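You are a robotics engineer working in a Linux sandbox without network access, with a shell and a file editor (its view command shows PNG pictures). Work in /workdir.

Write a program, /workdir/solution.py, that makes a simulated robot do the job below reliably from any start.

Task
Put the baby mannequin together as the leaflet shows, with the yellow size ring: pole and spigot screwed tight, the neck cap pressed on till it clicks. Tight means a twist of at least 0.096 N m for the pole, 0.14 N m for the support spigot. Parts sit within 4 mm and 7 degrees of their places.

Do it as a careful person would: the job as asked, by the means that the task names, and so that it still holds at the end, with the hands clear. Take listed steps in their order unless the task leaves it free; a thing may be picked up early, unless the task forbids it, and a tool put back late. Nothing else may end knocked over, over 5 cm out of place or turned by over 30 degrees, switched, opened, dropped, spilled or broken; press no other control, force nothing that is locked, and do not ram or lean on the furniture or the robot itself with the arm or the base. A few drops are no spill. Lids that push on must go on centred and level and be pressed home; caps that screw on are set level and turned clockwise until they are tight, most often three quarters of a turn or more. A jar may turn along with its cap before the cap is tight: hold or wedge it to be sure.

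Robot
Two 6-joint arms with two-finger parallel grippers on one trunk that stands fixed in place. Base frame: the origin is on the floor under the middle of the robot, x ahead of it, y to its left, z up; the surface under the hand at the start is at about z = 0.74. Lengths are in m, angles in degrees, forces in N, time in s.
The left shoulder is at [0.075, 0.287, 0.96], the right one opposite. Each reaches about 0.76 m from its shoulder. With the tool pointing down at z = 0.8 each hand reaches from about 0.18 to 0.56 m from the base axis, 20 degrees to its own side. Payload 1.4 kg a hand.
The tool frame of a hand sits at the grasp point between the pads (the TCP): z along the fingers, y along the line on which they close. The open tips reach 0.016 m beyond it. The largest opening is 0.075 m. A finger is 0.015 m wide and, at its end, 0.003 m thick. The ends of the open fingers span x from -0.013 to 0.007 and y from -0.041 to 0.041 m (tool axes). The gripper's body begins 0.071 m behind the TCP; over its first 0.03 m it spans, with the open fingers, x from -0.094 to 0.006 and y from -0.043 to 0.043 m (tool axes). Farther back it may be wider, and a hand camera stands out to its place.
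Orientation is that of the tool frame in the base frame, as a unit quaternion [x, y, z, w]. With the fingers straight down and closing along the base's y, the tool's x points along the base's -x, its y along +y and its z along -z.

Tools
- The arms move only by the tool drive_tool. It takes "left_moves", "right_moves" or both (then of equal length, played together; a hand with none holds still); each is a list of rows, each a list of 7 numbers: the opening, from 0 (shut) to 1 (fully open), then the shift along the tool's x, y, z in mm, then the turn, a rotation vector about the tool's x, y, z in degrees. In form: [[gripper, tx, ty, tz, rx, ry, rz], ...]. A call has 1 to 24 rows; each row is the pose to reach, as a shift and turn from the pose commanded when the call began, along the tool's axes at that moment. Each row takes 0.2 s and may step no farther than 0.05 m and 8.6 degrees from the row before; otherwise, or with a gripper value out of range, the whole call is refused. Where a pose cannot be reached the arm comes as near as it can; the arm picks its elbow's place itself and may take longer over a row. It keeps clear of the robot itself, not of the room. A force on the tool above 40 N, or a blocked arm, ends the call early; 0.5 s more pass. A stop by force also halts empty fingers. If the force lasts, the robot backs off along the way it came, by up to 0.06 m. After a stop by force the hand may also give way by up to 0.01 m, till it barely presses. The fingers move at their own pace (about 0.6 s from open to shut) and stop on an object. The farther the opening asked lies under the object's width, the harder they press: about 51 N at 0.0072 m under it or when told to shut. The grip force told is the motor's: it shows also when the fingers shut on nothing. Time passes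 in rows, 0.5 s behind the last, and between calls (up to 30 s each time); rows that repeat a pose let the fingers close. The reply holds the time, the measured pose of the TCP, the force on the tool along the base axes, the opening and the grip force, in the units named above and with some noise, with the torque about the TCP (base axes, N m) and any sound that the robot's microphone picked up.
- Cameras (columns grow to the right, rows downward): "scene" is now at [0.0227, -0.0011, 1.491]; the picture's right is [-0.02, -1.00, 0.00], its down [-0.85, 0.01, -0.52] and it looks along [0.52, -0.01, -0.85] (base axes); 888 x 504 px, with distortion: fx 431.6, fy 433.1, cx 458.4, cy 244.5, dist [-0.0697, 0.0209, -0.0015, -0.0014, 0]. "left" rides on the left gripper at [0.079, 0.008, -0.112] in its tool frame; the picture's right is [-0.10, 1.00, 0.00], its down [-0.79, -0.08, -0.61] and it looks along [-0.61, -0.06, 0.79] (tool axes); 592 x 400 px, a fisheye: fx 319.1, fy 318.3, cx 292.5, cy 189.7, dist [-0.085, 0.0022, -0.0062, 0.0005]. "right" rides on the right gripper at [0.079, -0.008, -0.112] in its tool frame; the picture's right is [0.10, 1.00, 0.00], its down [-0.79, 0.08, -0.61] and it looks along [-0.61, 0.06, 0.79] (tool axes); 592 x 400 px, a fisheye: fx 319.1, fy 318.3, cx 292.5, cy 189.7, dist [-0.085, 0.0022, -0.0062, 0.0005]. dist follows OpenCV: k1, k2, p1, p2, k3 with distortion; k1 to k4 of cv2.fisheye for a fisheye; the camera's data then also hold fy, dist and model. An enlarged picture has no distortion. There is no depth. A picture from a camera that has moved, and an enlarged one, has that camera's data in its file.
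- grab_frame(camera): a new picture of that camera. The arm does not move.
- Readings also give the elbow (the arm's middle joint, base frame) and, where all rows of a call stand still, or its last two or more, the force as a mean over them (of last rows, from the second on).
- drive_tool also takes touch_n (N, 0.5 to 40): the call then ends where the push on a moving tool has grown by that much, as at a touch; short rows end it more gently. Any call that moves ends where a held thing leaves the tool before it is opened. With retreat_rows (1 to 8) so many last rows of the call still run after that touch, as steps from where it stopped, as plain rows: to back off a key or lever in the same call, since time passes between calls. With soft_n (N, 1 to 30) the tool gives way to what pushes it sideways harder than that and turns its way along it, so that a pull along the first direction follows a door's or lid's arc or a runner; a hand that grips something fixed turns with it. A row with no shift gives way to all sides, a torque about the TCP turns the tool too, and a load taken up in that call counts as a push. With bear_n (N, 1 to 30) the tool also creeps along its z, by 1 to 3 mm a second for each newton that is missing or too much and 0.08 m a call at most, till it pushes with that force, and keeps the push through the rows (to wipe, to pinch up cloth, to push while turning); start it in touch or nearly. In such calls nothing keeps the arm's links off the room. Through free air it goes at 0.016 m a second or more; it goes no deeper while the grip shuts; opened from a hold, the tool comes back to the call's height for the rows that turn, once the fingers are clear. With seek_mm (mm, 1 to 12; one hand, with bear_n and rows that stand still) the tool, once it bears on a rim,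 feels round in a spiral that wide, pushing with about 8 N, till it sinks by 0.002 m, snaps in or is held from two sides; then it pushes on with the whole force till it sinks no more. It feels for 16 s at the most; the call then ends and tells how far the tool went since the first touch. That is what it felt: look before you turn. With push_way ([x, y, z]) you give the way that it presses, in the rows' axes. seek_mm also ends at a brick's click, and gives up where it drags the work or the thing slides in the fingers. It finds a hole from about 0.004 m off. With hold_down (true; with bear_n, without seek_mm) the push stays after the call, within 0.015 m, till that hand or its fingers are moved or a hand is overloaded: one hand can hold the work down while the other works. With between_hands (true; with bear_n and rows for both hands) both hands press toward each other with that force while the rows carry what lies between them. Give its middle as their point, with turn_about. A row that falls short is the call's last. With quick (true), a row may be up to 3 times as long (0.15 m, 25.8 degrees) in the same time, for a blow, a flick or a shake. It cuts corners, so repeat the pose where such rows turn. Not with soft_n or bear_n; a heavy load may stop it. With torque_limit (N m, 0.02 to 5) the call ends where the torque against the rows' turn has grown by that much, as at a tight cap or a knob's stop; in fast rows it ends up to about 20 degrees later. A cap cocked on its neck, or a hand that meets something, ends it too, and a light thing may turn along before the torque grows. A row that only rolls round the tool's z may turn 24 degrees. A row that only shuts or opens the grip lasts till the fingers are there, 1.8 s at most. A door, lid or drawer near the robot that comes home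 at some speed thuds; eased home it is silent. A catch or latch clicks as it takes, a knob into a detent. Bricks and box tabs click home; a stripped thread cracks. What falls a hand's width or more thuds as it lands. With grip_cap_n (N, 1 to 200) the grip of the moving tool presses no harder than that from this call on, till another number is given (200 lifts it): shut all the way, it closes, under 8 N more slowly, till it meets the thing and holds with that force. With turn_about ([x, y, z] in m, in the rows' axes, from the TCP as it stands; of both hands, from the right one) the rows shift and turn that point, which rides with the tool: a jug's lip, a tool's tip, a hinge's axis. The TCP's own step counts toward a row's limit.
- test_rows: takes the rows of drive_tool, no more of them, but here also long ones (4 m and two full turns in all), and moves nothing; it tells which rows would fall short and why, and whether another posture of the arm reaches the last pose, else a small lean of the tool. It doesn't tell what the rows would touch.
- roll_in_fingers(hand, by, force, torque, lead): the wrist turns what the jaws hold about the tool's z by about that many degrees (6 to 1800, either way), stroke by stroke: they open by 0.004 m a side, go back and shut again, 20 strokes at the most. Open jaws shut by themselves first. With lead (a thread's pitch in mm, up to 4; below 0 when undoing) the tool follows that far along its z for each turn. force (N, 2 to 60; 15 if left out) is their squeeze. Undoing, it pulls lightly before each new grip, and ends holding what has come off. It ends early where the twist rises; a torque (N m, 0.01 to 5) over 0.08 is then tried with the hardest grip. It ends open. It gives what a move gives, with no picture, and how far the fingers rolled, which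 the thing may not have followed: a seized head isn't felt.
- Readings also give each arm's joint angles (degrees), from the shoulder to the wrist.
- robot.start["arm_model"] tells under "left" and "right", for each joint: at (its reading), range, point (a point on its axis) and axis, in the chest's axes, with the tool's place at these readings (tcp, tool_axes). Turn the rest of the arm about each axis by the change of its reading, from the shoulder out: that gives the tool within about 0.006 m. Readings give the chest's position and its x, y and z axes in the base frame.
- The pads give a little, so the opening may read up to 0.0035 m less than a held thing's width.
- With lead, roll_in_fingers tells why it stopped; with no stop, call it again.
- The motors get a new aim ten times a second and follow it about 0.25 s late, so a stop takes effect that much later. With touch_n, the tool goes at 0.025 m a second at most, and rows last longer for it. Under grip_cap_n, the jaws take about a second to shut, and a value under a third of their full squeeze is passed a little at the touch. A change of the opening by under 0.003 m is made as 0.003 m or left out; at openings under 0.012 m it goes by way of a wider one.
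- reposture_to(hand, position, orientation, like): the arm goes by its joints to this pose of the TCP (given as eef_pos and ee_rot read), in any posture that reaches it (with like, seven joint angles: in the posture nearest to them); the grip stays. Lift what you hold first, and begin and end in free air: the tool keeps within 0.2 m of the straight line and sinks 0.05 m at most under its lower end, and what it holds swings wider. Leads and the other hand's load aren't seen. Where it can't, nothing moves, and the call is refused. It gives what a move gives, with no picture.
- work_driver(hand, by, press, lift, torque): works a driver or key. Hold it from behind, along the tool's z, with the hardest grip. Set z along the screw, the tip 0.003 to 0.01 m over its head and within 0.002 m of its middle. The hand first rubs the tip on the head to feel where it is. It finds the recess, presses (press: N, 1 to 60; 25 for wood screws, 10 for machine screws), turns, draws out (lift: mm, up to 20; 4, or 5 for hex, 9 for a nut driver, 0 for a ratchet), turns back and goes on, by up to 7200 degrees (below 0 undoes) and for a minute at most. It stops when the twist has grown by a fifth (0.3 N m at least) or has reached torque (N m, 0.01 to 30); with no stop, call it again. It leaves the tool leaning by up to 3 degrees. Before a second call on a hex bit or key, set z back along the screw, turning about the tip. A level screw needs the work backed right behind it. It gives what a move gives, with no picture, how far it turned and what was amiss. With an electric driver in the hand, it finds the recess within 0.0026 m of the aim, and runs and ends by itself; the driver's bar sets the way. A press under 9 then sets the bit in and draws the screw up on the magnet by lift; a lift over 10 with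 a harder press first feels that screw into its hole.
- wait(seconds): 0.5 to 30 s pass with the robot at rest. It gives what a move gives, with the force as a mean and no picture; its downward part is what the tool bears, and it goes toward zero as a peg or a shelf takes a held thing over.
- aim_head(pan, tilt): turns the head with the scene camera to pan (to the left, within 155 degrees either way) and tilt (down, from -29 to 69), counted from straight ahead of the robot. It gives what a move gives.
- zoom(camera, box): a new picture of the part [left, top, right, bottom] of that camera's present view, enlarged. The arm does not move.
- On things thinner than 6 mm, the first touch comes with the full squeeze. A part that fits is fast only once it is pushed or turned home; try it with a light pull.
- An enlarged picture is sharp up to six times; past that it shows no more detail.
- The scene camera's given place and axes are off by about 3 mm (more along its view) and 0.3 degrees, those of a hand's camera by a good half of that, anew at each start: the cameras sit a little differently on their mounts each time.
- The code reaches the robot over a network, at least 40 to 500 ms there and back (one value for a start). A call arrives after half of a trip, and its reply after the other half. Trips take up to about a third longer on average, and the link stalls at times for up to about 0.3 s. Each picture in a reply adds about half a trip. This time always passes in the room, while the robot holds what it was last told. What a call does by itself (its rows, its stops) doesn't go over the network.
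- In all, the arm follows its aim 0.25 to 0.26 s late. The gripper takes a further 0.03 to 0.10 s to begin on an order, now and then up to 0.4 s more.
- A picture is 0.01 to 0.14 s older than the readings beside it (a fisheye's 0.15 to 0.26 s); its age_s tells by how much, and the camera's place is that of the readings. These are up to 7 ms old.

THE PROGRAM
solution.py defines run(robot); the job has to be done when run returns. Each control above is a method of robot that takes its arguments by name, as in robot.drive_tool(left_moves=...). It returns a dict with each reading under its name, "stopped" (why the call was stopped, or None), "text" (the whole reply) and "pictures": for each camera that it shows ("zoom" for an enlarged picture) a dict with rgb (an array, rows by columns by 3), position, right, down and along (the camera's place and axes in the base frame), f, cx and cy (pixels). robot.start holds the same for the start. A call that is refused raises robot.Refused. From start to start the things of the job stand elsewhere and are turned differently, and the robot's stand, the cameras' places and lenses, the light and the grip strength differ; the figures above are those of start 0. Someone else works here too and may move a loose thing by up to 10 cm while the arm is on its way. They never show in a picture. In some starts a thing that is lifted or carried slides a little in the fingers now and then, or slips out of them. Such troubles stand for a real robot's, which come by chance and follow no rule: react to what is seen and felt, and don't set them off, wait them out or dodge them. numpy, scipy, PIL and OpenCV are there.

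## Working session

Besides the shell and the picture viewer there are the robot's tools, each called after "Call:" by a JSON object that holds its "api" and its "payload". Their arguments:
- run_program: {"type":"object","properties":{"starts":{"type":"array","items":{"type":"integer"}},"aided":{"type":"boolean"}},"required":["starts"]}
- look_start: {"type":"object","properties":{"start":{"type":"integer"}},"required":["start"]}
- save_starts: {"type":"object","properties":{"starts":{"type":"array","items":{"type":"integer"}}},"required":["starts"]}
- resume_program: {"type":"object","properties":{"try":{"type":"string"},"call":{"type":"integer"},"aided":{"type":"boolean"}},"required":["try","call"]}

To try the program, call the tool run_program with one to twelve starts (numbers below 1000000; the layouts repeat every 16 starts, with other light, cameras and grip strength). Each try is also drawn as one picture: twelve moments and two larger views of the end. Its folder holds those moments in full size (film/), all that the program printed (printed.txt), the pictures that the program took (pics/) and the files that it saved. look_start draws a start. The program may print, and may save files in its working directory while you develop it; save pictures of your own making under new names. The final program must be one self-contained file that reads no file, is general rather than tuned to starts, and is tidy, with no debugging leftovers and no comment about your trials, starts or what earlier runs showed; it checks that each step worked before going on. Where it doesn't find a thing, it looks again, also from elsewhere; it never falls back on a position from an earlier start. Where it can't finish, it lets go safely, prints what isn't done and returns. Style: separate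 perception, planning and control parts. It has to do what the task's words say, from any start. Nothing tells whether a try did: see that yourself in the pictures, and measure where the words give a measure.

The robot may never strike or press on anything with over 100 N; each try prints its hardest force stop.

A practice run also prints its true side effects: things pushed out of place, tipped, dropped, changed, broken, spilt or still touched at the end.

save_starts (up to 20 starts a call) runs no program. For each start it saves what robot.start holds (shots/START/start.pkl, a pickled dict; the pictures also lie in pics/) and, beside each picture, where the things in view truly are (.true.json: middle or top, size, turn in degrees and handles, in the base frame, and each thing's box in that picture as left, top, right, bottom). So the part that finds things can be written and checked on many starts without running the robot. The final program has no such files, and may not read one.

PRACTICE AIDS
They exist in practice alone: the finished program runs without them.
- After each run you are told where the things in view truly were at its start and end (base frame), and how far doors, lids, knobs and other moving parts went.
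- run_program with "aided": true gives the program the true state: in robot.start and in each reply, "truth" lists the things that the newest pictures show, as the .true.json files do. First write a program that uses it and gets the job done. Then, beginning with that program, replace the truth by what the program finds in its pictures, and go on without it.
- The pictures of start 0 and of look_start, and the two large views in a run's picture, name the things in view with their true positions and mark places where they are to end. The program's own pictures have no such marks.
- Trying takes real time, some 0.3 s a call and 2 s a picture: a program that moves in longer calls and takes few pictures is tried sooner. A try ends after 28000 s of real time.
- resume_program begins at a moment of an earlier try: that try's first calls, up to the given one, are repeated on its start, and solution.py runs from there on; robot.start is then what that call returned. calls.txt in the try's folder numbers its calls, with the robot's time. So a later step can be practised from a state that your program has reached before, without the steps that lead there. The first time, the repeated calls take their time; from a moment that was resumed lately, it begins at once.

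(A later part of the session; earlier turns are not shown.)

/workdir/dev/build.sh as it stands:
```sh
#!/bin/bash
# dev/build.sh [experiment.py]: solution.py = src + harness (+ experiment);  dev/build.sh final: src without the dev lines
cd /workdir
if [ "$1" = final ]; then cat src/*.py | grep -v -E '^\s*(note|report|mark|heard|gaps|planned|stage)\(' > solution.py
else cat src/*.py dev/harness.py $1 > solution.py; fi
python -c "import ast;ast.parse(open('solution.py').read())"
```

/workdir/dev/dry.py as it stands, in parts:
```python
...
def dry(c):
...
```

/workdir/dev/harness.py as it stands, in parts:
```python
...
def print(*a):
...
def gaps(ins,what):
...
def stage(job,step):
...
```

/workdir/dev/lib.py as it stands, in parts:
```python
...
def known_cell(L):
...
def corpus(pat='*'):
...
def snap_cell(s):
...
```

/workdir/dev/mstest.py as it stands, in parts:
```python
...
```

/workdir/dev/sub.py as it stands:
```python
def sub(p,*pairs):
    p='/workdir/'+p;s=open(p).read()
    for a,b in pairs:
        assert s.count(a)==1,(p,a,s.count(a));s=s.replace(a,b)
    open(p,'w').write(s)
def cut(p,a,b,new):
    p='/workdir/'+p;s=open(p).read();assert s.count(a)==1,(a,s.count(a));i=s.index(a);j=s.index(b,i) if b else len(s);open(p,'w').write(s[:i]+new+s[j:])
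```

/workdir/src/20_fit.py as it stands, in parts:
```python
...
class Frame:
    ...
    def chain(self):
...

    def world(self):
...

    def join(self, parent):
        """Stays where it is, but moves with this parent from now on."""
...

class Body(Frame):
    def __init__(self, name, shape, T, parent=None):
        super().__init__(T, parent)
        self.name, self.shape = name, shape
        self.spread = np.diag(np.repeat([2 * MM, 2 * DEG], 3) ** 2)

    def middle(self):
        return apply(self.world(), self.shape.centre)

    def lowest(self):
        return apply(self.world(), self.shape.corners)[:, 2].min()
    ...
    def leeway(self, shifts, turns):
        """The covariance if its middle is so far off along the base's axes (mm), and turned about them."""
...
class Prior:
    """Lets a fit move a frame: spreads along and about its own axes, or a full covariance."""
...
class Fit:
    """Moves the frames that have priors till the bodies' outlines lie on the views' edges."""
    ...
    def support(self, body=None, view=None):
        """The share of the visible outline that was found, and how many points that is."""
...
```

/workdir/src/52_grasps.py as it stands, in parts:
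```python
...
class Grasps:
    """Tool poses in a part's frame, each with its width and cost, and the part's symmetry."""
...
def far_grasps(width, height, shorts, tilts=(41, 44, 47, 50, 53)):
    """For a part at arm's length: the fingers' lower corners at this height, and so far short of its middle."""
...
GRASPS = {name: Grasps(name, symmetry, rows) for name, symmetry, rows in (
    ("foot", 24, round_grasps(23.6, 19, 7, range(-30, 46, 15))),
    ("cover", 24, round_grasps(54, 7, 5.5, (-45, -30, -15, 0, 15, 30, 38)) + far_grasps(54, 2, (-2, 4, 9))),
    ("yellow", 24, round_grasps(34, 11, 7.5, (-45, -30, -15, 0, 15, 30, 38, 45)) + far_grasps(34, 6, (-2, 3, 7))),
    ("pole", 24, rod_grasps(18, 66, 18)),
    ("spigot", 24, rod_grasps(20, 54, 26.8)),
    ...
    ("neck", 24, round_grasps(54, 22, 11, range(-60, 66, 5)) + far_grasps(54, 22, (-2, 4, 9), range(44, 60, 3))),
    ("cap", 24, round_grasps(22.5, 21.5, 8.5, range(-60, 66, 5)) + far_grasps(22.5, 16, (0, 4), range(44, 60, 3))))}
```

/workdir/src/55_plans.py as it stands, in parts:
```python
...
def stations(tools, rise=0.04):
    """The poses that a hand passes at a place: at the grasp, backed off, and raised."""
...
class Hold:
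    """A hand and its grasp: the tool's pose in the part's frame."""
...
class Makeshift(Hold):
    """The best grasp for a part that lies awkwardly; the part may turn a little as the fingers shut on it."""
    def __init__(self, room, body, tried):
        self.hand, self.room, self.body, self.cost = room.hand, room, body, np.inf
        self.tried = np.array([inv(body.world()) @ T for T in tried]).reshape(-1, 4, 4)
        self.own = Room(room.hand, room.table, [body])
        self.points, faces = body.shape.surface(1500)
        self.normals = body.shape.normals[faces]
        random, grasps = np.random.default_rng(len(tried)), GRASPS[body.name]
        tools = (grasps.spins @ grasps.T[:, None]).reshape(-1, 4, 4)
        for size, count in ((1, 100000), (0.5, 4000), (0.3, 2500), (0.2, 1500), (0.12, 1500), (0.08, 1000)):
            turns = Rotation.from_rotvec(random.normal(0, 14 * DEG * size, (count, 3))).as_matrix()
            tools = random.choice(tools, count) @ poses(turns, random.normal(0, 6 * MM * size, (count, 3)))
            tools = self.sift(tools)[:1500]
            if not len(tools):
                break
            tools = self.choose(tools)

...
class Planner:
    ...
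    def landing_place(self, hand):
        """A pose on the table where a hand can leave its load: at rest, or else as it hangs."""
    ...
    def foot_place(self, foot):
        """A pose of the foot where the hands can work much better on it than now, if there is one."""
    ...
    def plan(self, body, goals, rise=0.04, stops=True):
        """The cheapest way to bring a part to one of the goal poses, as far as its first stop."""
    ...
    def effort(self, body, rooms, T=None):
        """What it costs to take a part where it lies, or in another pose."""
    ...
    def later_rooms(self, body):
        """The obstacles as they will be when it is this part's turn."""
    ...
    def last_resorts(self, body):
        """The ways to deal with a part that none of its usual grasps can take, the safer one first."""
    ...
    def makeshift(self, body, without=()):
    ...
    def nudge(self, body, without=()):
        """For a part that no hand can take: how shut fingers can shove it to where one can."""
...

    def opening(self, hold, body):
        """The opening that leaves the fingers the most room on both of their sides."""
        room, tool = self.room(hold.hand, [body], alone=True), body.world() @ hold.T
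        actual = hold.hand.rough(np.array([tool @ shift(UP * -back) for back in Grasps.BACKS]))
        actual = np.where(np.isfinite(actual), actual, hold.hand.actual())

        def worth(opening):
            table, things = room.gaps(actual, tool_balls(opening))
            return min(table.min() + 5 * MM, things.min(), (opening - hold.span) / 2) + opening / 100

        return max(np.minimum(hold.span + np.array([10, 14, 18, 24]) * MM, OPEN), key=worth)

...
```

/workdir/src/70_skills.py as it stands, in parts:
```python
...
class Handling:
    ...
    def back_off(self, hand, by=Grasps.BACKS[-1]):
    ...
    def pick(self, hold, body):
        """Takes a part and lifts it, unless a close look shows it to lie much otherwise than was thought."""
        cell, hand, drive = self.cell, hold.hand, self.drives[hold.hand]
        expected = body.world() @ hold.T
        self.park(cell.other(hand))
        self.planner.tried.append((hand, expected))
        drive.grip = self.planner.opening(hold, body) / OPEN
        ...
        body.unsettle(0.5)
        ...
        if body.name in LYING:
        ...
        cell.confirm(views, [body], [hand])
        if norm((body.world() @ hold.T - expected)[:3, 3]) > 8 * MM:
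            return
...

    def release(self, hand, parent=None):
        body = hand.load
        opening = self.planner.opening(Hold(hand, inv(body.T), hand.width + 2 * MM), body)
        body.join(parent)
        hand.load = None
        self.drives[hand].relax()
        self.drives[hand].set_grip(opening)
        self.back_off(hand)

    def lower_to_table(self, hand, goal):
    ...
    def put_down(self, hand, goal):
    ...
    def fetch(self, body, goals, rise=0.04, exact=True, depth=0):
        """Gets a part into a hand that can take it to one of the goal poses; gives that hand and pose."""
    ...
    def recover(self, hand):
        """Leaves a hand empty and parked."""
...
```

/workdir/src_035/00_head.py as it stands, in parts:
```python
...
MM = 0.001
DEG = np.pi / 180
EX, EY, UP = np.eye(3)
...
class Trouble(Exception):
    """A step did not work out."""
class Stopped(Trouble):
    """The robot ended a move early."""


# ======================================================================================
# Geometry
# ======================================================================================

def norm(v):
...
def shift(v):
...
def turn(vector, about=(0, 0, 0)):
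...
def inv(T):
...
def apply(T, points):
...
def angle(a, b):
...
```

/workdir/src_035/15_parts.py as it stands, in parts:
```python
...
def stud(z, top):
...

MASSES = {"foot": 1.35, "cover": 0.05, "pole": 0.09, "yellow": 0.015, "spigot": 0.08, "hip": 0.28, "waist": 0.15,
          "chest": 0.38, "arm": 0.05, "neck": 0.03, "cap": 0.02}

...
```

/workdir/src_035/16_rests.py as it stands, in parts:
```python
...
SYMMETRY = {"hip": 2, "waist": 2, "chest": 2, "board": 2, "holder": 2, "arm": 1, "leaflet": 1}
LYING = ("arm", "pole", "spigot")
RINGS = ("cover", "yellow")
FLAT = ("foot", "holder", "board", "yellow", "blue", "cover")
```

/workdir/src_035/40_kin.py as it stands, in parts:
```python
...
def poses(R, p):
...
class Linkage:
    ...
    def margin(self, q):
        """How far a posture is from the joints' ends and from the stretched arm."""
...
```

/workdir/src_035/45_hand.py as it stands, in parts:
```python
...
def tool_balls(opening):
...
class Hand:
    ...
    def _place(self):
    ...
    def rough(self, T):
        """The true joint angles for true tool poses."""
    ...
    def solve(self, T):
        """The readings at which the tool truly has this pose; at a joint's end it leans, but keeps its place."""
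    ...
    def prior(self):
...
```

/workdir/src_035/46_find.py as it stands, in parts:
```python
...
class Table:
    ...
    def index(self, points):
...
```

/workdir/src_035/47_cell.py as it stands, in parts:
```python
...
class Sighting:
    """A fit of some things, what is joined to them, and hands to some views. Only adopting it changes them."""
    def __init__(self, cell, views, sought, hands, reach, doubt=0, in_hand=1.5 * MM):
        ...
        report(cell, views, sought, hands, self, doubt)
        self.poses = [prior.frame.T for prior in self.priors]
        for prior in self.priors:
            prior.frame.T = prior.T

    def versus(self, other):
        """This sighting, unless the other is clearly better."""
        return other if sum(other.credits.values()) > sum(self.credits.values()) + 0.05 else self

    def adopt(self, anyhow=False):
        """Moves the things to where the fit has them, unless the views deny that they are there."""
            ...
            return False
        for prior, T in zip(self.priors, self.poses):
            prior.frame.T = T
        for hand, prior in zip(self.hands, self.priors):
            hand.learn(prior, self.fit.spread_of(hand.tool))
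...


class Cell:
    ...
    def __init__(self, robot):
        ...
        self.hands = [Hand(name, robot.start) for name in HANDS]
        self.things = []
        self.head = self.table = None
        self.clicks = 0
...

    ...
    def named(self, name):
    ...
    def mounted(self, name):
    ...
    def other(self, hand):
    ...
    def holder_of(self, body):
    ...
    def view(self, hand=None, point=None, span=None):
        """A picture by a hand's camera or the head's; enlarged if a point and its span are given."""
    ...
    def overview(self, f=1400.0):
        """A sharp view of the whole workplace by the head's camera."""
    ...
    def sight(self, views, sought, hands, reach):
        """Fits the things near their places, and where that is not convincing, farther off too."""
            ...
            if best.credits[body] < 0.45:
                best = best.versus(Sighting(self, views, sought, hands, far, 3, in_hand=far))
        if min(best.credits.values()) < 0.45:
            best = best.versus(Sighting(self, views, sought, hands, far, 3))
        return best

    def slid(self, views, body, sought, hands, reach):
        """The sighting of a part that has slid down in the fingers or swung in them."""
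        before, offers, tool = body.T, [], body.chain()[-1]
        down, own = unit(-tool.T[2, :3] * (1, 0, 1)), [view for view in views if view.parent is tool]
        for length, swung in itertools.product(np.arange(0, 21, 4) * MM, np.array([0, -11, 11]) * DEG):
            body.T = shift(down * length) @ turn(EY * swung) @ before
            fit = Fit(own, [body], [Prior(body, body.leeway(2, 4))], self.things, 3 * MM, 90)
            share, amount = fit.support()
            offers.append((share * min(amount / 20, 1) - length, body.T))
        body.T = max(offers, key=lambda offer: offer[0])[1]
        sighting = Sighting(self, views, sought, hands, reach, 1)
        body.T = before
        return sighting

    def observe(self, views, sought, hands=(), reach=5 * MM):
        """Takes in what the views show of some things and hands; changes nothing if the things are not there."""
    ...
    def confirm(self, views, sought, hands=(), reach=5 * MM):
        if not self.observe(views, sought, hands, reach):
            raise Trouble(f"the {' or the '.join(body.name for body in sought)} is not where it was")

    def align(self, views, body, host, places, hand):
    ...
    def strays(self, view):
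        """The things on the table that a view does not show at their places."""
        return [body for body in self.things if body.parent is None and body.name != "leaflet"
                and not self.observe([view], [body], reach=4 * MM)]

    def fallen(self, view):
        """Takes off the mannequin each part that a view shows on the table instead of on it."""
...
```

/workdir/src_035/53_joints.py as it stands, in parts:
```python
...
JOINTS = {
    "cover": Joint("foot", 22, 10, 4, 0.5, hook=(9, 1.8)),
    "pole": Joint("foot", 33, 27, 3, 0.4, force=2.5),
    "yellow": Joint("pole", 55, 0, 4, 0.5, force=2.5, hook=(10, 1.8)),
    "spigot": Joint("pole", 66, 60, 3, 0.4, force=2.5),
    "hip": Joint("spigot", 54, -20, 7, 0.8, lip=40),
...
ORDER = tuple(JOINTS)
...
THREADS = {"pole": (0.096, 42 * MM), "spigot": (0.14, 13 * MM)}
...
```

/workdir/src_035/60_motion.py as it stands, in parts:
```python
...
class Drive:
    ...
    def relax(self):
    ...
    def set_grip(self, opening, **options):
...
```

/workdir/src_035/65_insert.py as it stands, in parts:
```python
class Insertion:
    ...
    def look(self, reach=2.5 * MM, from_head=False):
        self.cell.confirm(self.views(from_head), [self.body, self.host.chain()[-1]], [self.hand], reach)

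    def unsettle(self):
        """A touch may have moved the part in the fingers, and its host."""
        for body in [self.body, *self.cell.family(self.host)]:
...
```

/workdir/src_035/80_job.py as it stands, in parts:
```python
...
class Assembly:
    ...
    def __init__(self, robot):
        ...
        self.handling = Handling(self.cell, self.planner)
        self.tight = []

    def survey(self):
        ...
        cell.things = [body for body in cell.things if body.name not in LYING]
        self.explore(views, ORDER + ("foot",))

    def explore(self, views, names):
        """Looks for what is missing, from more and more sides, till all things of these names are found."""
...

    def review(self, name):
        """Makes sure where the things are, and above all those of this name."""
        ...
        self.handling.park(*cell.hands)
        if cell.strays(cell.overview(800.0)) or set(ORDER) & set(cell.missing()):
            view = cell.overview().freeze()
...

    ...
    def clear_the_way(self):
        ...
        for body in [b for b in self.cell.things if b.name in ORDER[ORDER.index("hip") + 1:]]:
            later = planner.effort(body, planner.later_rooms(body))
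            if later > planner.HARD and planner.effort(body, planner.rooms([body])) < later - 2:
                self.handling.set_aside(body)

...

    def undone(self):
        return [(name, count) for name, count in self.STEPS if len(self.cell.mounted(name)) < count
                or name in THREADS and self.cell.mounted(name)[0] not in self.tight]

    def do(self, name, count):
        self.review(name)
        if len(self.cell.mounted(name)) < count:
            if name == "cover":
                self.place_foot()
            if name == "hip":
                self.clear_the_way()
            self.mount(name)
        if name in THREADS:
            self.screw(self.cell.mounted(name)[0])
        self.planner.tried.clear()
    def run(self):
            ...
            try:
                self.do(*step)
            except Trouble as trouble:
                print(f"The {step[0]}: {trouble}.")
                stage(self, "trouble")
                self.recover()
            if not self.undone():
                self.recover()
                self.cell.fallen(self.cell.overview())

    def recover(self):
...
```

View /tmp/a.png

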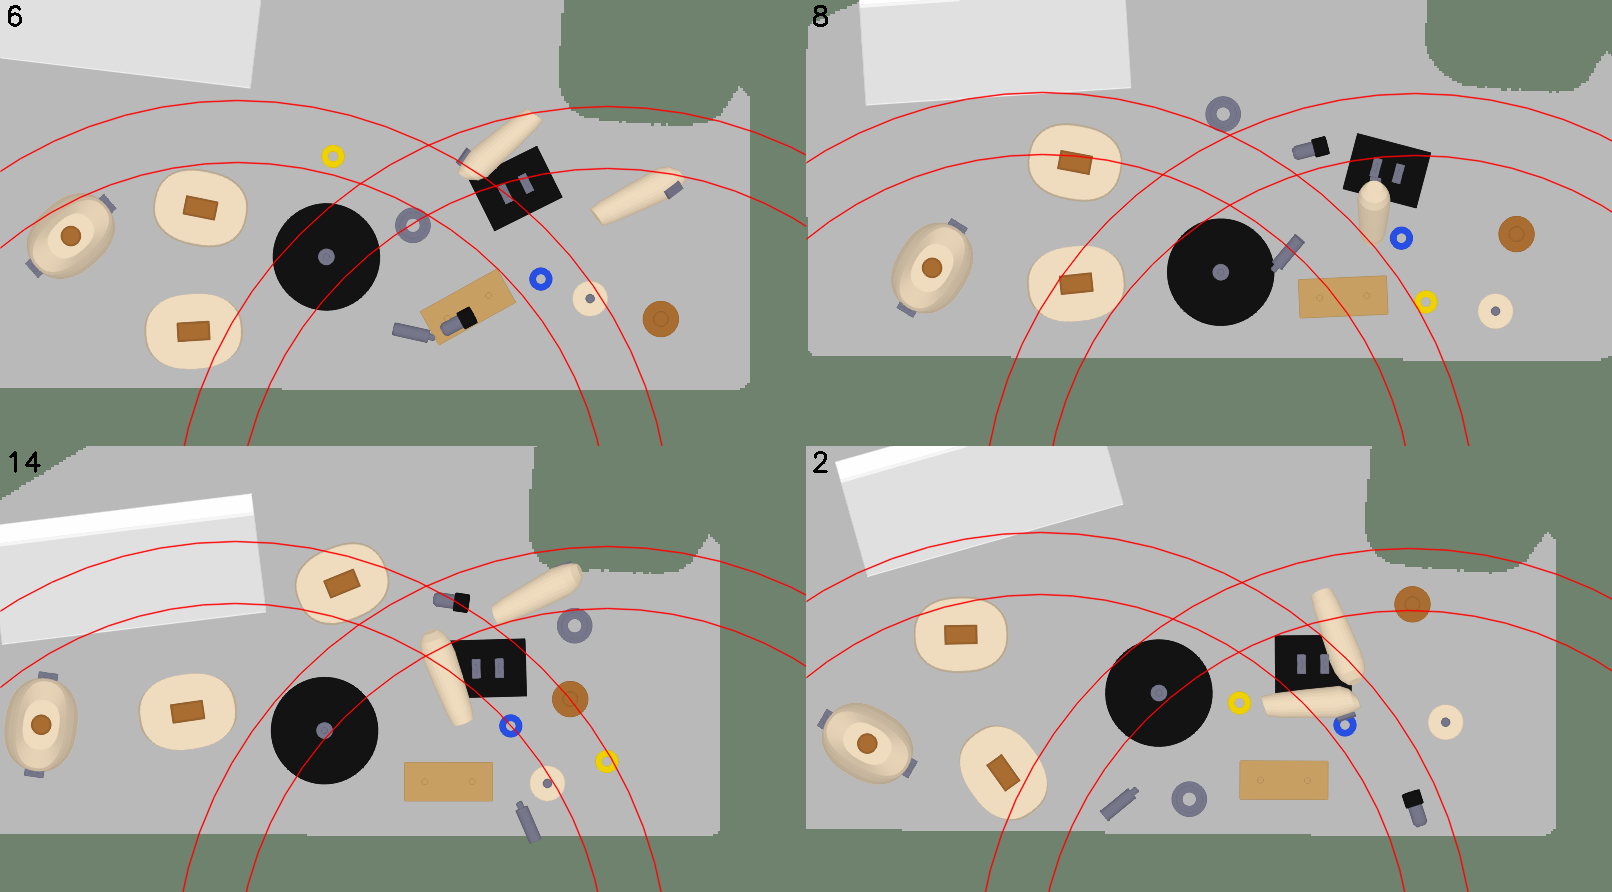

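```bash
cd /workdir && export OMP_NUM_THREADS=1 OPENBLAS_NUM_THREADS=1; cat > /tmp/t2.py <<'EOF'
import sys;sys.path.insert(0,'/workdir/dev')
from lib import *
for L in map(int,sys.argv[1:]):
    c=known_cell(L);pl=Planner(c);foot=c.named('foot')[0];p=pl.foot_place(foot)
    if p is not None: foot.T=p
    for b in c.things:
        if b.name not in JOINTS: continue
        now,later=pl.effort(b,pl.rooms([b])),pl.effort(b,pl.later_rooms(b))
        if later>5:
            msg=f'L{L} {b.name} {(b.middle()*1e3).astype(int)} now {now:.1f} later {later:.1f}'
            if np.isinf(later):
                for tag,rooms in (('now',pl.rooms([b])),('later',pl.later_rooms(b))):
                    ms=[Makeshift(r,b,[]) for r in rooms];msg+=f' | {tag} '+' '.join(f'{m.cost:.1f}' for m in ms)
            print(msg,flush=True)
EOF
python /tmp/t2.py 0 1 2 3 4 5 6 7 > /tmp/o1.txt 2>&1 & python /tmp/t2.py 8 9 10 11 12 13 14 15 > /tmp/o2.txt 2>&1; wait; cat /tmp/o1.txt /tmp/o2.txt
```

```text
L1 waist [614 193 787] now 0.2 later inf | now 0.2 0.5 | later 0.2 0.5
L1 yellow [ 695 -100  749] now inf later inf | now inf 1.2 | later inf 1.2
L3 neck [687 -15 761] now 1.6 later 5.4
L4 cover [735  43 746] now inf later inf | now inf inf | later inf inf
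L6 arm [ 687 -122  764] now inf later inf | now 2.2 2.5 | later inf 2.3
L7 arm [642  23 764] now 0.6 later inf | now 0.1 0.3 | later inf 1.5
L8 cover [736   7 746] now inf later inf | now inf inf | later inf inf
L12 pole [ 510 -196  756] now inf later inf | now inf inf | later inf inf
L14 spigot [670 -46 752] now inf later inf | now 0.5 0.6 | later 0.5 0.5
```

```bash
cd /workdir && export OMP_NUM_THREADS=1 OPENBLAS_NUM_THREADS=1; cat > /tmp/e1.py <<'EOF'
import sys;sys.path.insert(0,'/workdir/dev')
from sub import *
sub('src/55_plans.py',("            if not len(tools):\n                break\n            tools = self.choose","            if not len(tools) or self.cost < 0.7:\n                break\n            tools = self.choose"))
sub('src/80_job.py',('''            later = planner.effort(body, planner.later_rooms(body))
            if later > planner.HARD and planner.effort(body, planner.rooms([body])) < later - 2:
''','''            now, later = (planner.effort(body, rooms) for rooms in (planner.rooms([body]), planner.later_rooms(body)))
            if later > max(planner.HARD, now + 2) or np.isinf(later) and planner.makeshift(body):
'''))
EOF
python /tmp/e1.py
cat > dev/flipeval.py <<'EOF'
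import sys;sys.path.insert(0,'/workdir/dev')
from lib import *
for pat in sys.argv[1:]:
  for s in corpus(pat):
    names=[s['things'][i][0] for i in s['sought']]
    if 'pole' not in names: continue
    c,views,sought,hands=snap_cell(s);b=sought[names.index('pole')]
    if isinstance(b.parent,Body): continue
    tr=s['truth'][names.index('pole')]
    a=c.sight(views,sought,hands,s['reach']);T0=b.T
    b.T=a.poses[[p.frame for p in a.priors].index(b)]@turn(EX*np.pi,UP*.0275)
    f=Sighting(c,views,sought,hands,s['reach'],1,in_hand=s['reach']);b.T=T0
    a.adopt(True);e=norm(b.middle()-tr[0])/MM
    print(s['run'][4:],s['n'],s['caller'][2],'held' if c.holder_of(b) else 'lose',len(views),'err %.0f'%e,'asis %.2f %.0f flip %.2f %.0f'%(a.credits[b],a.fit.support(b)[1],f.credits[b],f.fit.support(b)[1]),'d %.2f %.0f'%(f.credits[b]-a.credits[b],f.fit.support(b)[1]-a.fit.support(b)[1]),flush=True)
EOF
python dev/flipeval.py '033*' > /tmp/o1.txt 2>&1 & python dev/flipeval.py '035*' > /tmp/o2.txt 2>&1; wait; cat /tmp/o1.txt /tmp/o2.txt | awk '{ if ($(NF-1)>-0.03 || $7>6) print }' | cut -c1-120; cat /tmp/o1.txt /tmp/o2.txt | wc -l
```

```text
start64 173 look held 2 err 7 asis 0.60 38 flip 0.49 30 d -0.11 -8
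start64 297 pick lose 2 err 4 asis 0.61 25 flip 0.70 30 d 0.09 5
start64 300 pick lose 2 err 4 asis 0.63 29 flip 0.65 31 d 0.02 2
start64 336 settle held 3 err 3 asis 0.78 42 flip 0.78 43 d 0.00 1
start68 188 pick lose 2 err 5 asis 0.55 24 flip 0.57 27 d 0.02 2
start69 173 look held 2 err 7 asis 0.70 45 flip 0.57 36 d -0.14 -8
start74 304 settle held 3 err 2 asis 0.72 34 flip 0.73 32 d 0.00 -3
start75 159 look held 2 err 7 asis 0.61 39 flip 0.52 34 d -0.08 -5
start75 276 pick lose 2 err 9 asis 0.48 20 flip 0.53 22 d 0.05 3
start75 279 pick lose 2 err 8 asis 0.51 24 flip 0.52 26 d 0.01 2
start75 287 look_at_load held 2 err 10 asis 0.66 22 flip 0.65 23 d -0.02 1
start75 295 look held 2 err 3 asis 0.66 36 flip 0.70 38 d 0.04 2
start76 158 pick lose 2 err 8 asis 0.70 59 flip 0.61 52 d -0.09 -7
start76 161 pick lose 2 err 7 asis 0.73 65 flip 0.61 55 d -0.12 -10
start76 170 look_at_load held 2 err 7 asis 0.79 50 flip 0.62 41 d -0.17 -8
start76 175 look held 3 err 7 asis 0.68 43 flip 0.55 30 d -0.13 -13
start76 180 look held 2 err 7 asis 0.66 32 flip 0.60 31 d -0.05 -1
start77 136 look_at_load held 2 err 7 asis 0.78 50 flip 0.63 45 d -0.15 -5
start77 157 settle held 3 err 5 asis 0.80 37 flip 0.81 34 d 0.01 -3
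start81 101 pick lose 2 err 3 asis 0.50 42 flip 0.53 44 d 0.03 2
start81 104 pick lose 2 err 3 asis 0.55 40 flip 0.63 47 d 0.08 7
start81 140 pick lose 2 err 1 asis 0.50 10 flip 0.62 10 d 0.12 0
start83 180 settle held 3 err 1 asis 0.83 40 flip 0.84 36 d 0.01 -4
start84 162 put_down lose 2 err 5 asis 0.69 42 flip 0.66 35 d -0.02 -6
start86 133 look_at_load held 3 err 7 asis 0.54 39 flip 0.64 54 d 0.10 15
start86 137 look held 3 err 11 asis 0.64 40 flip 0.81 50 d 0.17 11
start86 141 look held 2 err 12 asis 0.67 42 flip 0.81 51 d 0.14 9
start86 153 look held 2 err 12 asis 0.67 41 flip 0.82 51 d 0.14 10
start86 162 look held 2 err 12 asis 0.66 40 flip 0.80 50 d 0.14 9
start86 175 look held 3 err 12 asis 0.65 41 flip 0.81 51 d 0.16 11
start86 180 look held 2 err 12 asis 0.66 41 flip 0.82 52 d 0.16 11
start86 185 look held 2 err 12 asis 0.67 42 flip 0.80 51 d 0.13 9
start86 189 look held 2 err 12 asis 0.67 42 flip 0.80 50 d 0.13 8
start86 196 look held 3 err 12 asis 0.66 41 flip 0.82 52 d 0.16 11
start86 201 look held 2 err 12 asis 0.67 41 flip 0.79 50 d 0.12 9
start86 212 look held 2 err 12 asis 0.67 41 flip 0.81 51 d 0.14 10
start86 216 look held 2 err 12 asis 0.67 41 flip 0.82 52 d 0.15 10
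start86 223 look held 3 err 12 asis 0.67 41 flip 0.81 52 d 0.14 11
start86 228 look held 2 err 12 asis 0.67 41 flip 0.80 52 d 0.13 11
start86 240 look held 2 err 12 asis 0.66 40 flip 0.80 52 d 0.15 11
start86 244 look held 2 err 12 asis 0.68 42 flip 0.81 52 d 0.12 10
start86 252 recover held 3 err 12 asis 0.65 43 flip 0.82 55 d 0.17 12
start86 272 pick lose 2 err 8 asis 0.68 22 flip 0.74 28 d 0.06 6
start86 275 pick lose 2 err 8 asis 0.69 24 flip 0.81 28 d 0.12 3
start86 281 look_at_load held 3 err 10 asis 0.63 41 flip 0.78 50 d 0.15 9
start86 286 look held 3 err 13 asis 0.62 40 flip 0.74 48 d 0.12 8
start86 291 look held 2 err 14 asis 0.64 41 flip 0.76 47 d 0.12 6
start86 296 look held 2 err 13 asis 0.61 39 flip 0.76 48 d 0.15 9
start86 303 look held 3 err 15 asis 0.60 38 flip 0.75 47 d 0.15 9
start86 308 look held 2 err 14 asis 0.60 38 flip 0.75 48 d 0.15 10
start86 319 look held 2 err 14 asis 0.60 38 flip 0.75 47 d 0.15 9
start86 326 look held 3 err 14 asis 0.58 38 flip 0.75 48 d 0.17 9
start86 331 look held 2 err 14 asis 0.60 39 flip 0.74 47 d 0.14 9
start86 343 look held 2 err 14 asis 0.61 40 flip 0.75 48 d 0.15 8
start86 355 look held 2 err 14 asis 0.61 40 flip 0.77 49 d 0.15 10
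start86 372 look held 3 err 15 asis 0.55 36 flip 0.75 48 d 0.20 12
start86 377 look held 2 err 14 asis 0.62 40 flip 0.77 49 d 0.15 9
start86 389 look held 2 err 14 asis 0.60 38 flip 0.77 49 d 0.17 11
start86 401 look held 2 err 14 asis 0.61 39 flip 0.75 48 d 0.15 9
start86 419 recover held 3 err 14 asis 0.61 39 flip 0.76 48 d 0.15 9
start86 492 settle held 3 err 2 asis 0.77 44 flip 0.75 36 d -0.02 -8
start87 167 settle held 3 err 5 asis 0.81 37 flip 0.79 32 d -0.02 -5
start88 221 pick lose 2 err 5 asis 0.71 29 flip 0.69 26 d -0.02 -2
245
```

```bash
cd /workdir && export OMP_NUM_THREADS=1 OPENBLAS_NUM_THREADS=1; cat > /tmp/e1.py <<'EOF'
import sys;sys.path.insert(0,'/workdir/dev')
from sub import *
sub('src/47_cell.py',
("        self.poses = [prior.frame.T for prior in self.priors]\n","        self.poses = {prior.frame: prior.frame.T for prior in self.priors}\n"),
('''    def versus(self, other):
        """This sighting, unless the other is clearly better."""
        return other if sum(other.credits.values()) > sum(self.credits.values()) + 0.05 else self
''','''    def versus(self, other, lead=0.05):
        """This sighting, unless the other is clearly better."""
        return other if sum(other.credits.values()) > sum(self.credits.values()) + lead else self
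'''),
('''        for prior, T in zip(self.priors, self.poses):
            prior.frame.T = T
''','''        for frame, T in self.poses.items():
            frame.T = T
'''),
("        self.things = []\n","        self.things, self.doubted = [], set()\n"),
('''                best = best.versus(Sighting(self, views, sought, hands, far, 3, in_hand=far))
''','''                best = best.versus(Sighting(self, views, sought, hands, far, 3, in_hand=far))
            if best.credits[body] < 0.75 and body.name == "pole":
                with body.supposed(body.parent, best.poses[body] @ END_FOR_END):
                    best = best.versus(Sighting(self, views, sought, hands, reach, 1, in_hand=reach), 0.1)
'''),
('''        before, offers, tool = body.T, [], body.chain()[-1]
''','''        offers, tool = [], body.parent
'''),
('''            body.T = shift(down * length) @ turn(EY * swung) @ before
            fit = Fit(own, [body], [Prior(body, body.leeway(2, 4))], self.things, 3 * MM, 90)
            share, amount = fit.support()
            offers.append((share * min(amount / 20, 1) - length, body.T))
        body.T = max(offers, key=lambda offer: offer[0])[1]
        sighting = Sighting(self, views, sought, hands, reach, 1)
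        body.T = before
        return sighting
''','''            with body.supposed(tool, shift(down * length) @ turn(EY * swung) @ body.T):
                share, amount = Fit(own, [body], [Prior(body, body.leeway(2, 4))], self.things, 3 * MM, 90).support()
                offers.append((share * min(amount / 20, 1) - length, body.T))
        with body.supposed(tool, max(offers, key=lambda offer: offer[0])[1]):
            return Sighting(self, views, sought, hands, reach, 1)

    def clings(self, body, hand, places, view):
        """Tells whether a part that was let go has come along with the hand, at one of these poses in the tool's frame."""
        needed = max(Sighting(self, [view], [body], (), 5 * MM).credits[body] + 0.2, 0.6)
        for T in places * (needed < 0.8):
            with body.supposed(hand.tool, T):
                if Sighting(self, [view], [body], (), 4 * MM, 1, in_hand=4 * MM).credits[body] > needed:
                    return True
        return False
'''),
('''        if not self.observe(views, sought, hands, reach):
            raise''','''        if not self.observe(views, sought, hands, reach):
            self.doubted.update(body for body in sought if body.parent is None and body.name in JOINTS)
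            raise'''),
('''                and not self.observe([view], [body], reach=4 * MM)]''','''                and (body in self.doubted or not self.observe([view], [body], reach=4 * MM))]'''))
sub('src/20_fit.py',('''

class Body(Frame):''','''
    @contextlib.contextmanager
    def supposed(self, parent, T):
        """Is elsewhere for a while."""
        before, self.parent, self.T = (self.parent, self.T), parent, T
        yield
        self.parent, self.T = before


class Body(Frame):'''))
sub('src/16_rests.py',('''LYING = (''','''# Turned so, the pole looks the same but for its stud.
END_FOR_END = turn(EX * np.pi, UP * 27.5 * MM)
LYING = ('''))
sub('src/65_insert.py',('''[self.body, self.host.chain()[-1]], [self.hand], reach)
''','''[self.body, self.host.chain()[-1]], [self.hand], reach)
        if angle(self.body.world()[:3, 2], UP) > 45 * DEG:
            raise Trouble(f"the {self.body.name} is not held upright")
'''))
sub('src/70_skills.py',('''        body = hand.load
        opening = self.planner.opening(Hold(hand, inv(body.T), hand.width + 2 * MM), body)
        body.join(parent)
        hand.load = None
        self.drives[hand].relax()
        self.drives[hand].set_grip(opening)
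        self.back_off(hand)
''','''        """Lets the load go and backs off; takes hold of it again if it comes along."""
        cell, drive, body = self.cell, self.drives[hand], hand.load
        held, width = body.T, hand.width + 2 * MM
        opening = self.planner.opening(Hold(hand, inv(held), width), body)
        body.join(parent)
        hand.load = None
        drive.relax()
        drive.set_grip(opening)
        self.back_off(hand)
        at_fingers = [shift(EY * side * (hand.width - width) / 2) @ held for side in (1, -1)]
        if cell.clings(body, hand, at_fingers, cell.view(hand)):
            drive.set_grip(0)
            if hand.width > 4 * MM:
                body.parent, body.T, hand.load = hand.tool, held, body
                raise Trouble(f"the {body.name} has come along with the fingers")
'''))
EOF
python /tmp/e1.py; cat > /tmp/t3.py <<'EOF'
import sys;sys.path.insert(0,'/workdir/dev')
from lib import *
# cling test on the looks after a release: 'held' is taken from the last snapshot in which the part was in the hand
for pat in sys.argv[1:]:
  last={};n=0
  for s in corpus(pat):
    for v,load in s['hands']:
        if load is not None: last=dict(T=s['things'][load][1],w=float(v['width'])+.002,name=s['things'][load][0])
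    if not(s['caller'][2] in('put_down',) or 'check_seat' in s['caller'][:2]) or not last: continue
    c,views,sought,hands=snap_cell(s);b,h=sought[0],hands[0]
    if b.name!=last['name'] or h.load: continue
    n+=1;places=[shift(EY*k*(h.width-last['w'])/2)@last['T'] for k in(1,-1)]
    left=Sighting(c,views[:1],[b],(),5*MM).credits[b];cr=[]
    for T in places:
        with b.supposed(h.tool,T): cr.append(Sighting(c,views[:1],[b],(),4*MM,1,in_hand=4*MM).credits[b])
    r=c.clings(b,h,places,views[0])
    if r or left<.55 or max(cr)>.55: print(s['run'],s['n'],b.name,'left %.2f'%left,np.round(cr,2),r,flush=True)
  print(n)
EOF
python /tmp/t3.py '033*' > /tmp/o1.txt 2>&1 & python /tmp/t3.py '035*' > /tmp/o2.txt 2>&1; wait; cat /tmp/o1.txt /tmp/o2.txt
```

```text
Traceback (most recent call last):
  File "/tmp/t3.py", line 16, in <module>
    r=c.clings(b,h,places,views[0])
  File "/workdir/src/47_cell.py", line 188, in clings
    for T in places * (needed < 0.8):
             ~~~~~~~^~~~~~~~~~~~~~~~
TypeError: can't multiply sequence by non-int of type 'numpy.bool'
Traceback (most recent call last):
  File "/tmp/t3.py", line 16, in <module>
    r=c.clings(b,h,places,views[0])
  File "/workdir/src/47_cell.py", line 188, in clings
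    for T in places * (needed < 0.8):
             ~~~~~~~^~~~~~~~~~~~~~~~
TypeError: can't multiply sequence by non-int of type 'numpy.bool'
```

```bash
cd /workdir && export OMP_NUM_THREADS=1 OPENBLAS_NUM_THREADS=1; sed -i 's/for T in places \* (needed < 0.8):/for T in places if needed < 0.8 else ():/' src/47_cell.py; python /tmp/t3.py '033*' > /tmp/o1.txt 2>&1 & python /tmp/t3.py '035*' > /tmp/o2.txt 2>&1; wait; cat /tmp/o1.txt /tmp/o2.txt
```

```text
033_start68 213 pole left 0.43 [0.31 0.25] False
033_start68 1028 arm left 0.41 [0.22 0.33] False
033_start74 873 arm left 0.51 [0.13 0.43] False
033_start77 665 chest left 0.51 [0.31 0.39] False
033_start77 734 arm left 0.50 [0.21 0.15] False
033_start77 824 arm left 0.28 [0.2  0.33] False
113
035_start81 130 pole left 0.47 [0.32 0.25] False
035_start81 402 spigot left 0.25 [0.13 0.35] False
035_start83 124 pole left 0.22 [0.17 0.33] False
035_start83 704 chest left 0.45 [0.21 0.16] False
035_start84 695 arm left 0.46 [0.16 0.26] False
035_start87 535 arm left 0.14 [0.22 0.29] False
035_start87 883 neck left 0.04 [0.08 0.8 ] True
131
```

```bash
cd /workdir && grep -h '^stray' runs/03[0345]_start*/out.txt | awk '{print $2}' | sort | uniq -c; grep -E '^stray <(blue|board|holder|foot)' runs/03[0345]_start*/out.txt | cut -c1-150; ls runs/035_start82 | grep -v jpg | head -30
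```

```text
      2 <arm
      2 <blue
      2 <cap
      1 <chest
      1 <cover
      3 <hip
      1 <holder
      6 <neck
      4 <pole
      2 <waist
runs/030_start51/out.txt:stray <holder [ 120 -483 1067] y-142 t11 err [ 398.5  391.1 -249.4] t0>
runs/030_start51/out.txt:stray <blue [ 422 -140  749] y-90 t0 err [-2.2 -1.9  0.1] t0>
runs/035_start87/out.txt:stray <blue [ 452 -149  749] y-123 t0 err [72.6 12.4  0. ] t0>
calls.txt
film
film.png
log.pkl
out.txt
pics
printed.txt
solution.py
start.pkl
state_0040_cover1.pkl
state_0110_pole1.pkl
state_0261_yellow1.pkl
state_0316_spigot1.pkl
state_0499_hip1.pkl
state_0559_waist1.pkl
state_0605_chest1.pkl
state_0686_arm1.pkl
state_0774_arm2.pkl
state_0878_neck1.pkl
state_0888_trouble.pkl
state_0890_neck1.pkl
state_0983_cap1.pkl
```

```bash
cd /workdir && export OMP_NUM_THREADS=1 OPENBLAS_NUM_THREADS=1; cat > /tmp/e1.py <<'EOF'
import sys;sys.path.insert(0,'/workdir/dev')
from sub import *
sub('src/55_plans.py',('''    def opening(self, hold, body):
''','''    def feasible(self, hold, body):
        """Tells whether a hand can still reach in for a hold."""
        room, actual = self.room(hold.hand, [body], alone=True), hold.hand.rough(stations(body.world() @ hold.T))
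        return (hold.hand.margin(actual).min() > 0
                and room.gaps(actual, tool_balls(hold.span + Grasps.SPARE))[1].min() > -MM)

    def opening(self, hold, body):
'''))
sub('src/70_skills.py',("expected)[:3, 3]) > 8 * MM:","expected)[:3, 3]) > 8 * MM or not self.planner.feasible(hold, body):"))
sub('src/52_grasps.py',('''far_grasps(22.5, 16, (0, 4), range(44, 60, 3))))}
''','''far_grasps(22.5, 16, (0, 4), range(44, 60, 3))))}
GRASPS["blue"] = GRASPS["yellow"]
'''))
sub('src/15_parts.py',('"yellow": 0.015, "spigot": 0.08, "hip": 0.28, "waist": 0.15,\n          "chest"','"yellow": 0.015, "blue": 0.015, "spigot": 0.08, "hip": 0.28,\n          "waist": 0.15, "chest"'))
sub('src/16_rests.py',('RINGS = ("cover", "yellow")','RINGS = ("cover", "yellow", "blue")'))
sub('src/80_job.py',
("        self.tight = []\n","        self.tight, self.spare_place = [], None\n"),
('''        self.explore(views, ORDER + ("foot",))
''','''        self.explore(views, ORDER + ("foot",))
        self.spare_place = next((ring.world() for ring in cell.named("blue")), None)
'''),
("    def review(self, name):","    def review(self, name, closely=False):"),
("        if cell.strays(cell.overview(800.0)) or set(ORDER)","        if closely or cell.strays(cell.overview(800.0)) or set(ORDER)"),
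('''    def undone(self):
        return [(name, count) for name, count in self.STEPS if len(self.cell.mounted(name)) < count
                or name in THREADS and self.cell.mounted(name)[0] not in self.tight]

    def do(self, name, count):
        self.review(name)
        if len(self.cell.mounted(name)) < count:
''','''    def undone(self):
        """The steps that are left; the last is to put the spare ring back, if it has been pushed away."""
        steps = [(name, count) for name, count in self.STEPS if len(self.cell.mounted(name)) < count
                 or name in THREADS and self.cell.mounted(name)[0] not in self.tight]
        return steps + [("blue", 1) for ring in self.cell.named("blue") if self.spare_place is not None
                        and norm(apply(ring.world() - self.spare_place, ring.shape.centre)) > 0.04]

    def do(self, name, count):
        self.review(name)
        if name == "blue":
            for ring in self.cell.named(name):
                self.handling.put_down(*self.handling.fetch(ring, [self.spare_place], exact=False))
        elif len(self.cell.mounted(name)) < count:
'''),
('''                self.do(*step)
            except Trouble as trouble:
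                print(f"The {step[0]}: {trouble}.")
                stage(self, "trouble")
                self.recover()
            if not self.undone():
                self.recover()
                self.cell.fallen(self.cell.overview())
''','''                self.do(*step)
                if not self.undone():
                    self.review("blue", closely=True)
            except MISHAPS as trouble:
                print(f"The {step[0]}: {trouble}.")
                stage(self, "trouble")
                self.recover()
'''),
('''            except Trouble as trouble:
                print(f"While''','''            except MISHAPS as trouble:
                print(f"While'''),
('''    except Trouble as trouble:
        print(f"Cannot go on: {trouble}.")
''','''    except MISHAPS as trouble:
        print(f"Cannot go on: {trouble}.")
'''))
sub('src/00_head.py',('''    """The robot ended a move early."""
''','''    """The robot ended a move early."""


# What a step may end with: besides troubles, a computation that fails on degenerate data.
MISHAPS = (Trouble, ValueError)
'''))
EOF
python /tmp/e1.py; python dev/lint.py; cat dev/dry.py | head -40; grep -n "def flip\|upside\|T\[2, 2\]" src/*.py | cut -c1-170
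```

```text
unknown attrs ['dirname', 'format_exc', 'fromarray', 'getcwd', 'getrusage', 'grab_frame', 'new', 'paste', 'process_time', 'ru_maxrss', 'zoom']
unused ['START', '__getattr__', 'on_level']
exec(open('/workdir/dev/lib.py').read())
def dry(c):
    p=Planner(c);N=lambda n:c.named(n)[0];out=[]
    def bring(b,goals,rise=.04,stops=True,depth=0):
        for k in range(7):
            o=p.hindrance(b) if depth<2 else None
            if o:
                out.append(f'[aside {o.name}');ok=aside(o,b.middle(),depth+1);out.append(']')
                if ok: continue
            pl=p.plan(b,goals,rise,stops)
            if pl.goal is None:
                d=p.nudge(b)
                if d is None: out.append(f'***FAIL src {p.effort(b,p.rooms([b])):.1f}');return False
                out.append(f'nudge {d.hand.name[0]} {d.move[:2]} t{np.degrees(np.arccos(-d.tool[2,2])):.0f}');b.T=shift(d.move-unit(d.move)*.006)@b.T;continue
            out.append(f'{pl.cost:.1f}'+''.join(m.hand.name[0].upper() for m in pl.holds)+('' if pl.final else ','));b.T=pl.goal
            if pl.final: return True
        out.append('***LOOP')
    def aside(b,away,depth=0):
        rooms=p.later_rooms(b);places=p.free_places(b,6,away);good=[T for T in places if p.effort(b,rooms,T)<2.5]
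        ok=bring(b,good or places,.04,False,depth);out.append(f'{len(good)}/{len(places)} {b.middle()[:2]}');return ok
    f=N('foot');T=p.foot_place(f)
    if T is not None: out.append(f'foot {T[:2,3]}');bring(f,[T],.04,False)
    out.append(f'r{[round(float(norm((f.T-h.base())[:2,3])),2) for h in c.hands]}')
    for n in ('cover','pole','yellow','spigot','hip','waist','chest','arm','arm','neck','cap'):
        t=time.time()
        if n=='hip':
            for b in [b for b in c.things if b.name in ORDER[5:]]:
                e=p.effort(b,p.later_rooms(b))
                if e>p.HARD and p.effort(b,p.rooms([b]))<e-2: out.append(f'[early {b.name}');aside(b,None);out.append(']')
        bs=[b for b in c.named(n) if b.parent is None];j=JOINTS[n];host=N(j.host)
        if not bs: out.append(f'| {n} missing');continue
        b=bs[0];goals=[x for x in seats(n,host) if not any(o.parent and np.allclose(o.world(),x) for o in c.named(n))]
        out.append('| '+n);ok=bring(b,goals,j.travel+(.075 if n=='hip' else .02))
        b.T=min(goals,key=lambda x:norm(twist(inv(x)@b.T)));b.join(host)
        if n in('pole','spigot'):
            b.T=shift(-UP*.005)@b.T;h,a,z=p.strokes(b,apply(b.world(),(0,0,.04)));out.append(f's{h.name[0]}{(a-z)/DEG:.0f}')
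        if time.time()-t>8: out.append(f'({time.time()-t:.0f}s)')
    return ' '.join(out)
if __name__=='__main__':
    for L in map(int,sys.argv[1:]): print(L,dry(known_cell(L)),flush=True)
src/20_fit.py:65:        if self.parent is None and self.T[2, 2] > np.cos(DEG) and self.T[2, 3] < TABLE_Z + 2 * MM:
src/55_plans.py:17:        lies = len(grasps.spins) > 2 and abs(T[2, 2]) < 0.9
src/70_skills.py:178:        if body.name not in LYING and body.T[2, 2] > np.cos(15 * DEG):
```

```bash
cd /workdir && export OMP_NUM_THREADS=1 OPENBLAS_NUM_THREADS=1; cat > /tmp/e1.py <<'EOF'
import sys;sys.path.insert(0,'/workdir/dev')
from sub import *
sub('dev/dry.py',('''                d=p.nudge(b)
''','''                d=next(filter(None,(f(b) for f in p.last_resorts(b))),None)
                if isinstance(d,Hold):
                    h=d.hand;q0,w0=h.q,h.width;out.append(f'makeshift {h.name[0]} {d.cost:.1f} w{d.width/MM:.0f} ok{p.feasible(d,b)}')
                    h.q=h.solve(shift(UP*.04)@b.world()@d.T);h.width=d.width-.002;h._place();b.parent,b.T,h.load=h.tool,inv(d.shut),b
                    pl=p.plan(b,goals,rise,stops);T=pl.goal if pl.goal is not None else p.landing_place(h)
                    out.append(f'{pl.cost:.1f}'+''.join(m.hand.name[0].upper() for m in pl.holds)+('' if pl.final else ','))
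                    b.parent,b.T,h.load=None,T,None;h.q,h.width=q0,w0;h._place()
                    if pl.final: return True
                    continue
'''),
("if e>p.HARD and p.effort(b,p.rooms([b]))<e-2:","if e>max(p.HARD,p.effort(b,p.rooms([b]))+2) or np.isinf(e) and p.makeshift(b):"))
EOF
python /tmp/e1.py; python dev/dry.py 1 6 7 > /tmp/o1.txt 2>&1 & python dev/dry.py 14 12 8 4 > /tmp/o2.txt 2>&1; wait; cat /tmp/o1.txt /tmp/o2.txt
```

```text
1 r[0.4, 0.55] | cover 2.4L | pole 7.4R, 0.3R sl235 | yellow [aside arm 0.2R 277/277 [ 0.41 -0.41] ] 2.2R (8s) | spigot 1.8R sl235 [early waist 0.4L 58/66 [0.34 0.48] ] | hip 0.6L | waist 0.4L | chest 1.0L | arm 6.0LR | arm 4.0RL | neck 1.6L | cap 5.1R, 1.5L
6 foot [0.396 0.164] 0.1L r[0.36, 0.58] | cover 2.6L | pole 3.1R sl235 | yellow 2.0L | spigot 3.4L sl235 [early arm makeshift l 0.9 w52 okTrue inf, 0.4L 211/233 [ 0.36 -0.16] ] | hip 0.3L (164s) | waist 0.4L | chest 1.0L | arm 3.9RL | arm 4.1LR | neck 2.5L | cap 4.9R, 1.4L
7 foot [0.482 0.126] 0.3L r[0.46, 0.59] | cover 3.1R | pole 3.3L sl235 | yellow 6.1R | spigot 1.7L sl85 [early arm 2.1L 223/230 [ 0.42 -0.21] ] | hip 0.5L (19s) | waist 0.6L | chest 1.3L | arm 5.1RL | arm 3.9LR | neck 5.2R, 1.7L | cap 5.8R, 2.1L
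14 r[0.42, 0.61] | cover 3.2R | pole 1.0R sl235 | yellow 2.0R | spigot makeshift r 0.6 w27 okTrue 4.7R, 0.5R sl235 (48s) | hip 0.4L | waist 1.6L | chest 1.1L | arm 3.1R | arm 17.1R, 7.6RL (17s) | neck 1.4L | cap 3.6L
12 foot [0.485 0.18 ] 0.1L r[0.43, 0.63] | cover 2.5L | pole [aside arm 0.4R 141/142 [ 0.39 -0.36] ] 1.5R sl230 (11s) | yellow 1.4L | spigot 0.9L sl230 | hip 0.4L | waist 4.2L, 0.4L | chest 1.2L | arm 7.0RL | arm 5.2R, 1.3L | neck 1.6L | cap 5.3R, 1.5L
8 foot [0.427 0.057] 0.2L r[0.43, 0.51] | cover nudge l [-0.102  0.027] t63 3.3L | pole 0.3L sl235 | yellow 1.3R | spigot 4.7R sl235 | hip 0.4L | waist 0.7L | chest 1.1L | arm 0.1R | arm missing | neck 2.5R | cap 2.9R
4 foot [0.441 0.138] 0.1L r[0.43, 0.58] | cover nudge l [-0.102  0.027] t63 3.7L | pole 6.4L, 0.7L sl235 | yellow 1.1L | spigot 1.2L sl235 | hip 0.4L | waist 0.5L | chest 1.2L | arm 4.0LR | arm 10.4RL | neck 5.4R, 1.6L | cap 5.2R, 1.7L
```

```bash
cd /workdir && dev/build.sh && rm -rf src_036 && cp -r src src_036; df -h /workdir | tail -1
```

```text
/dev/vda        252G   11G   71G  13% /
```

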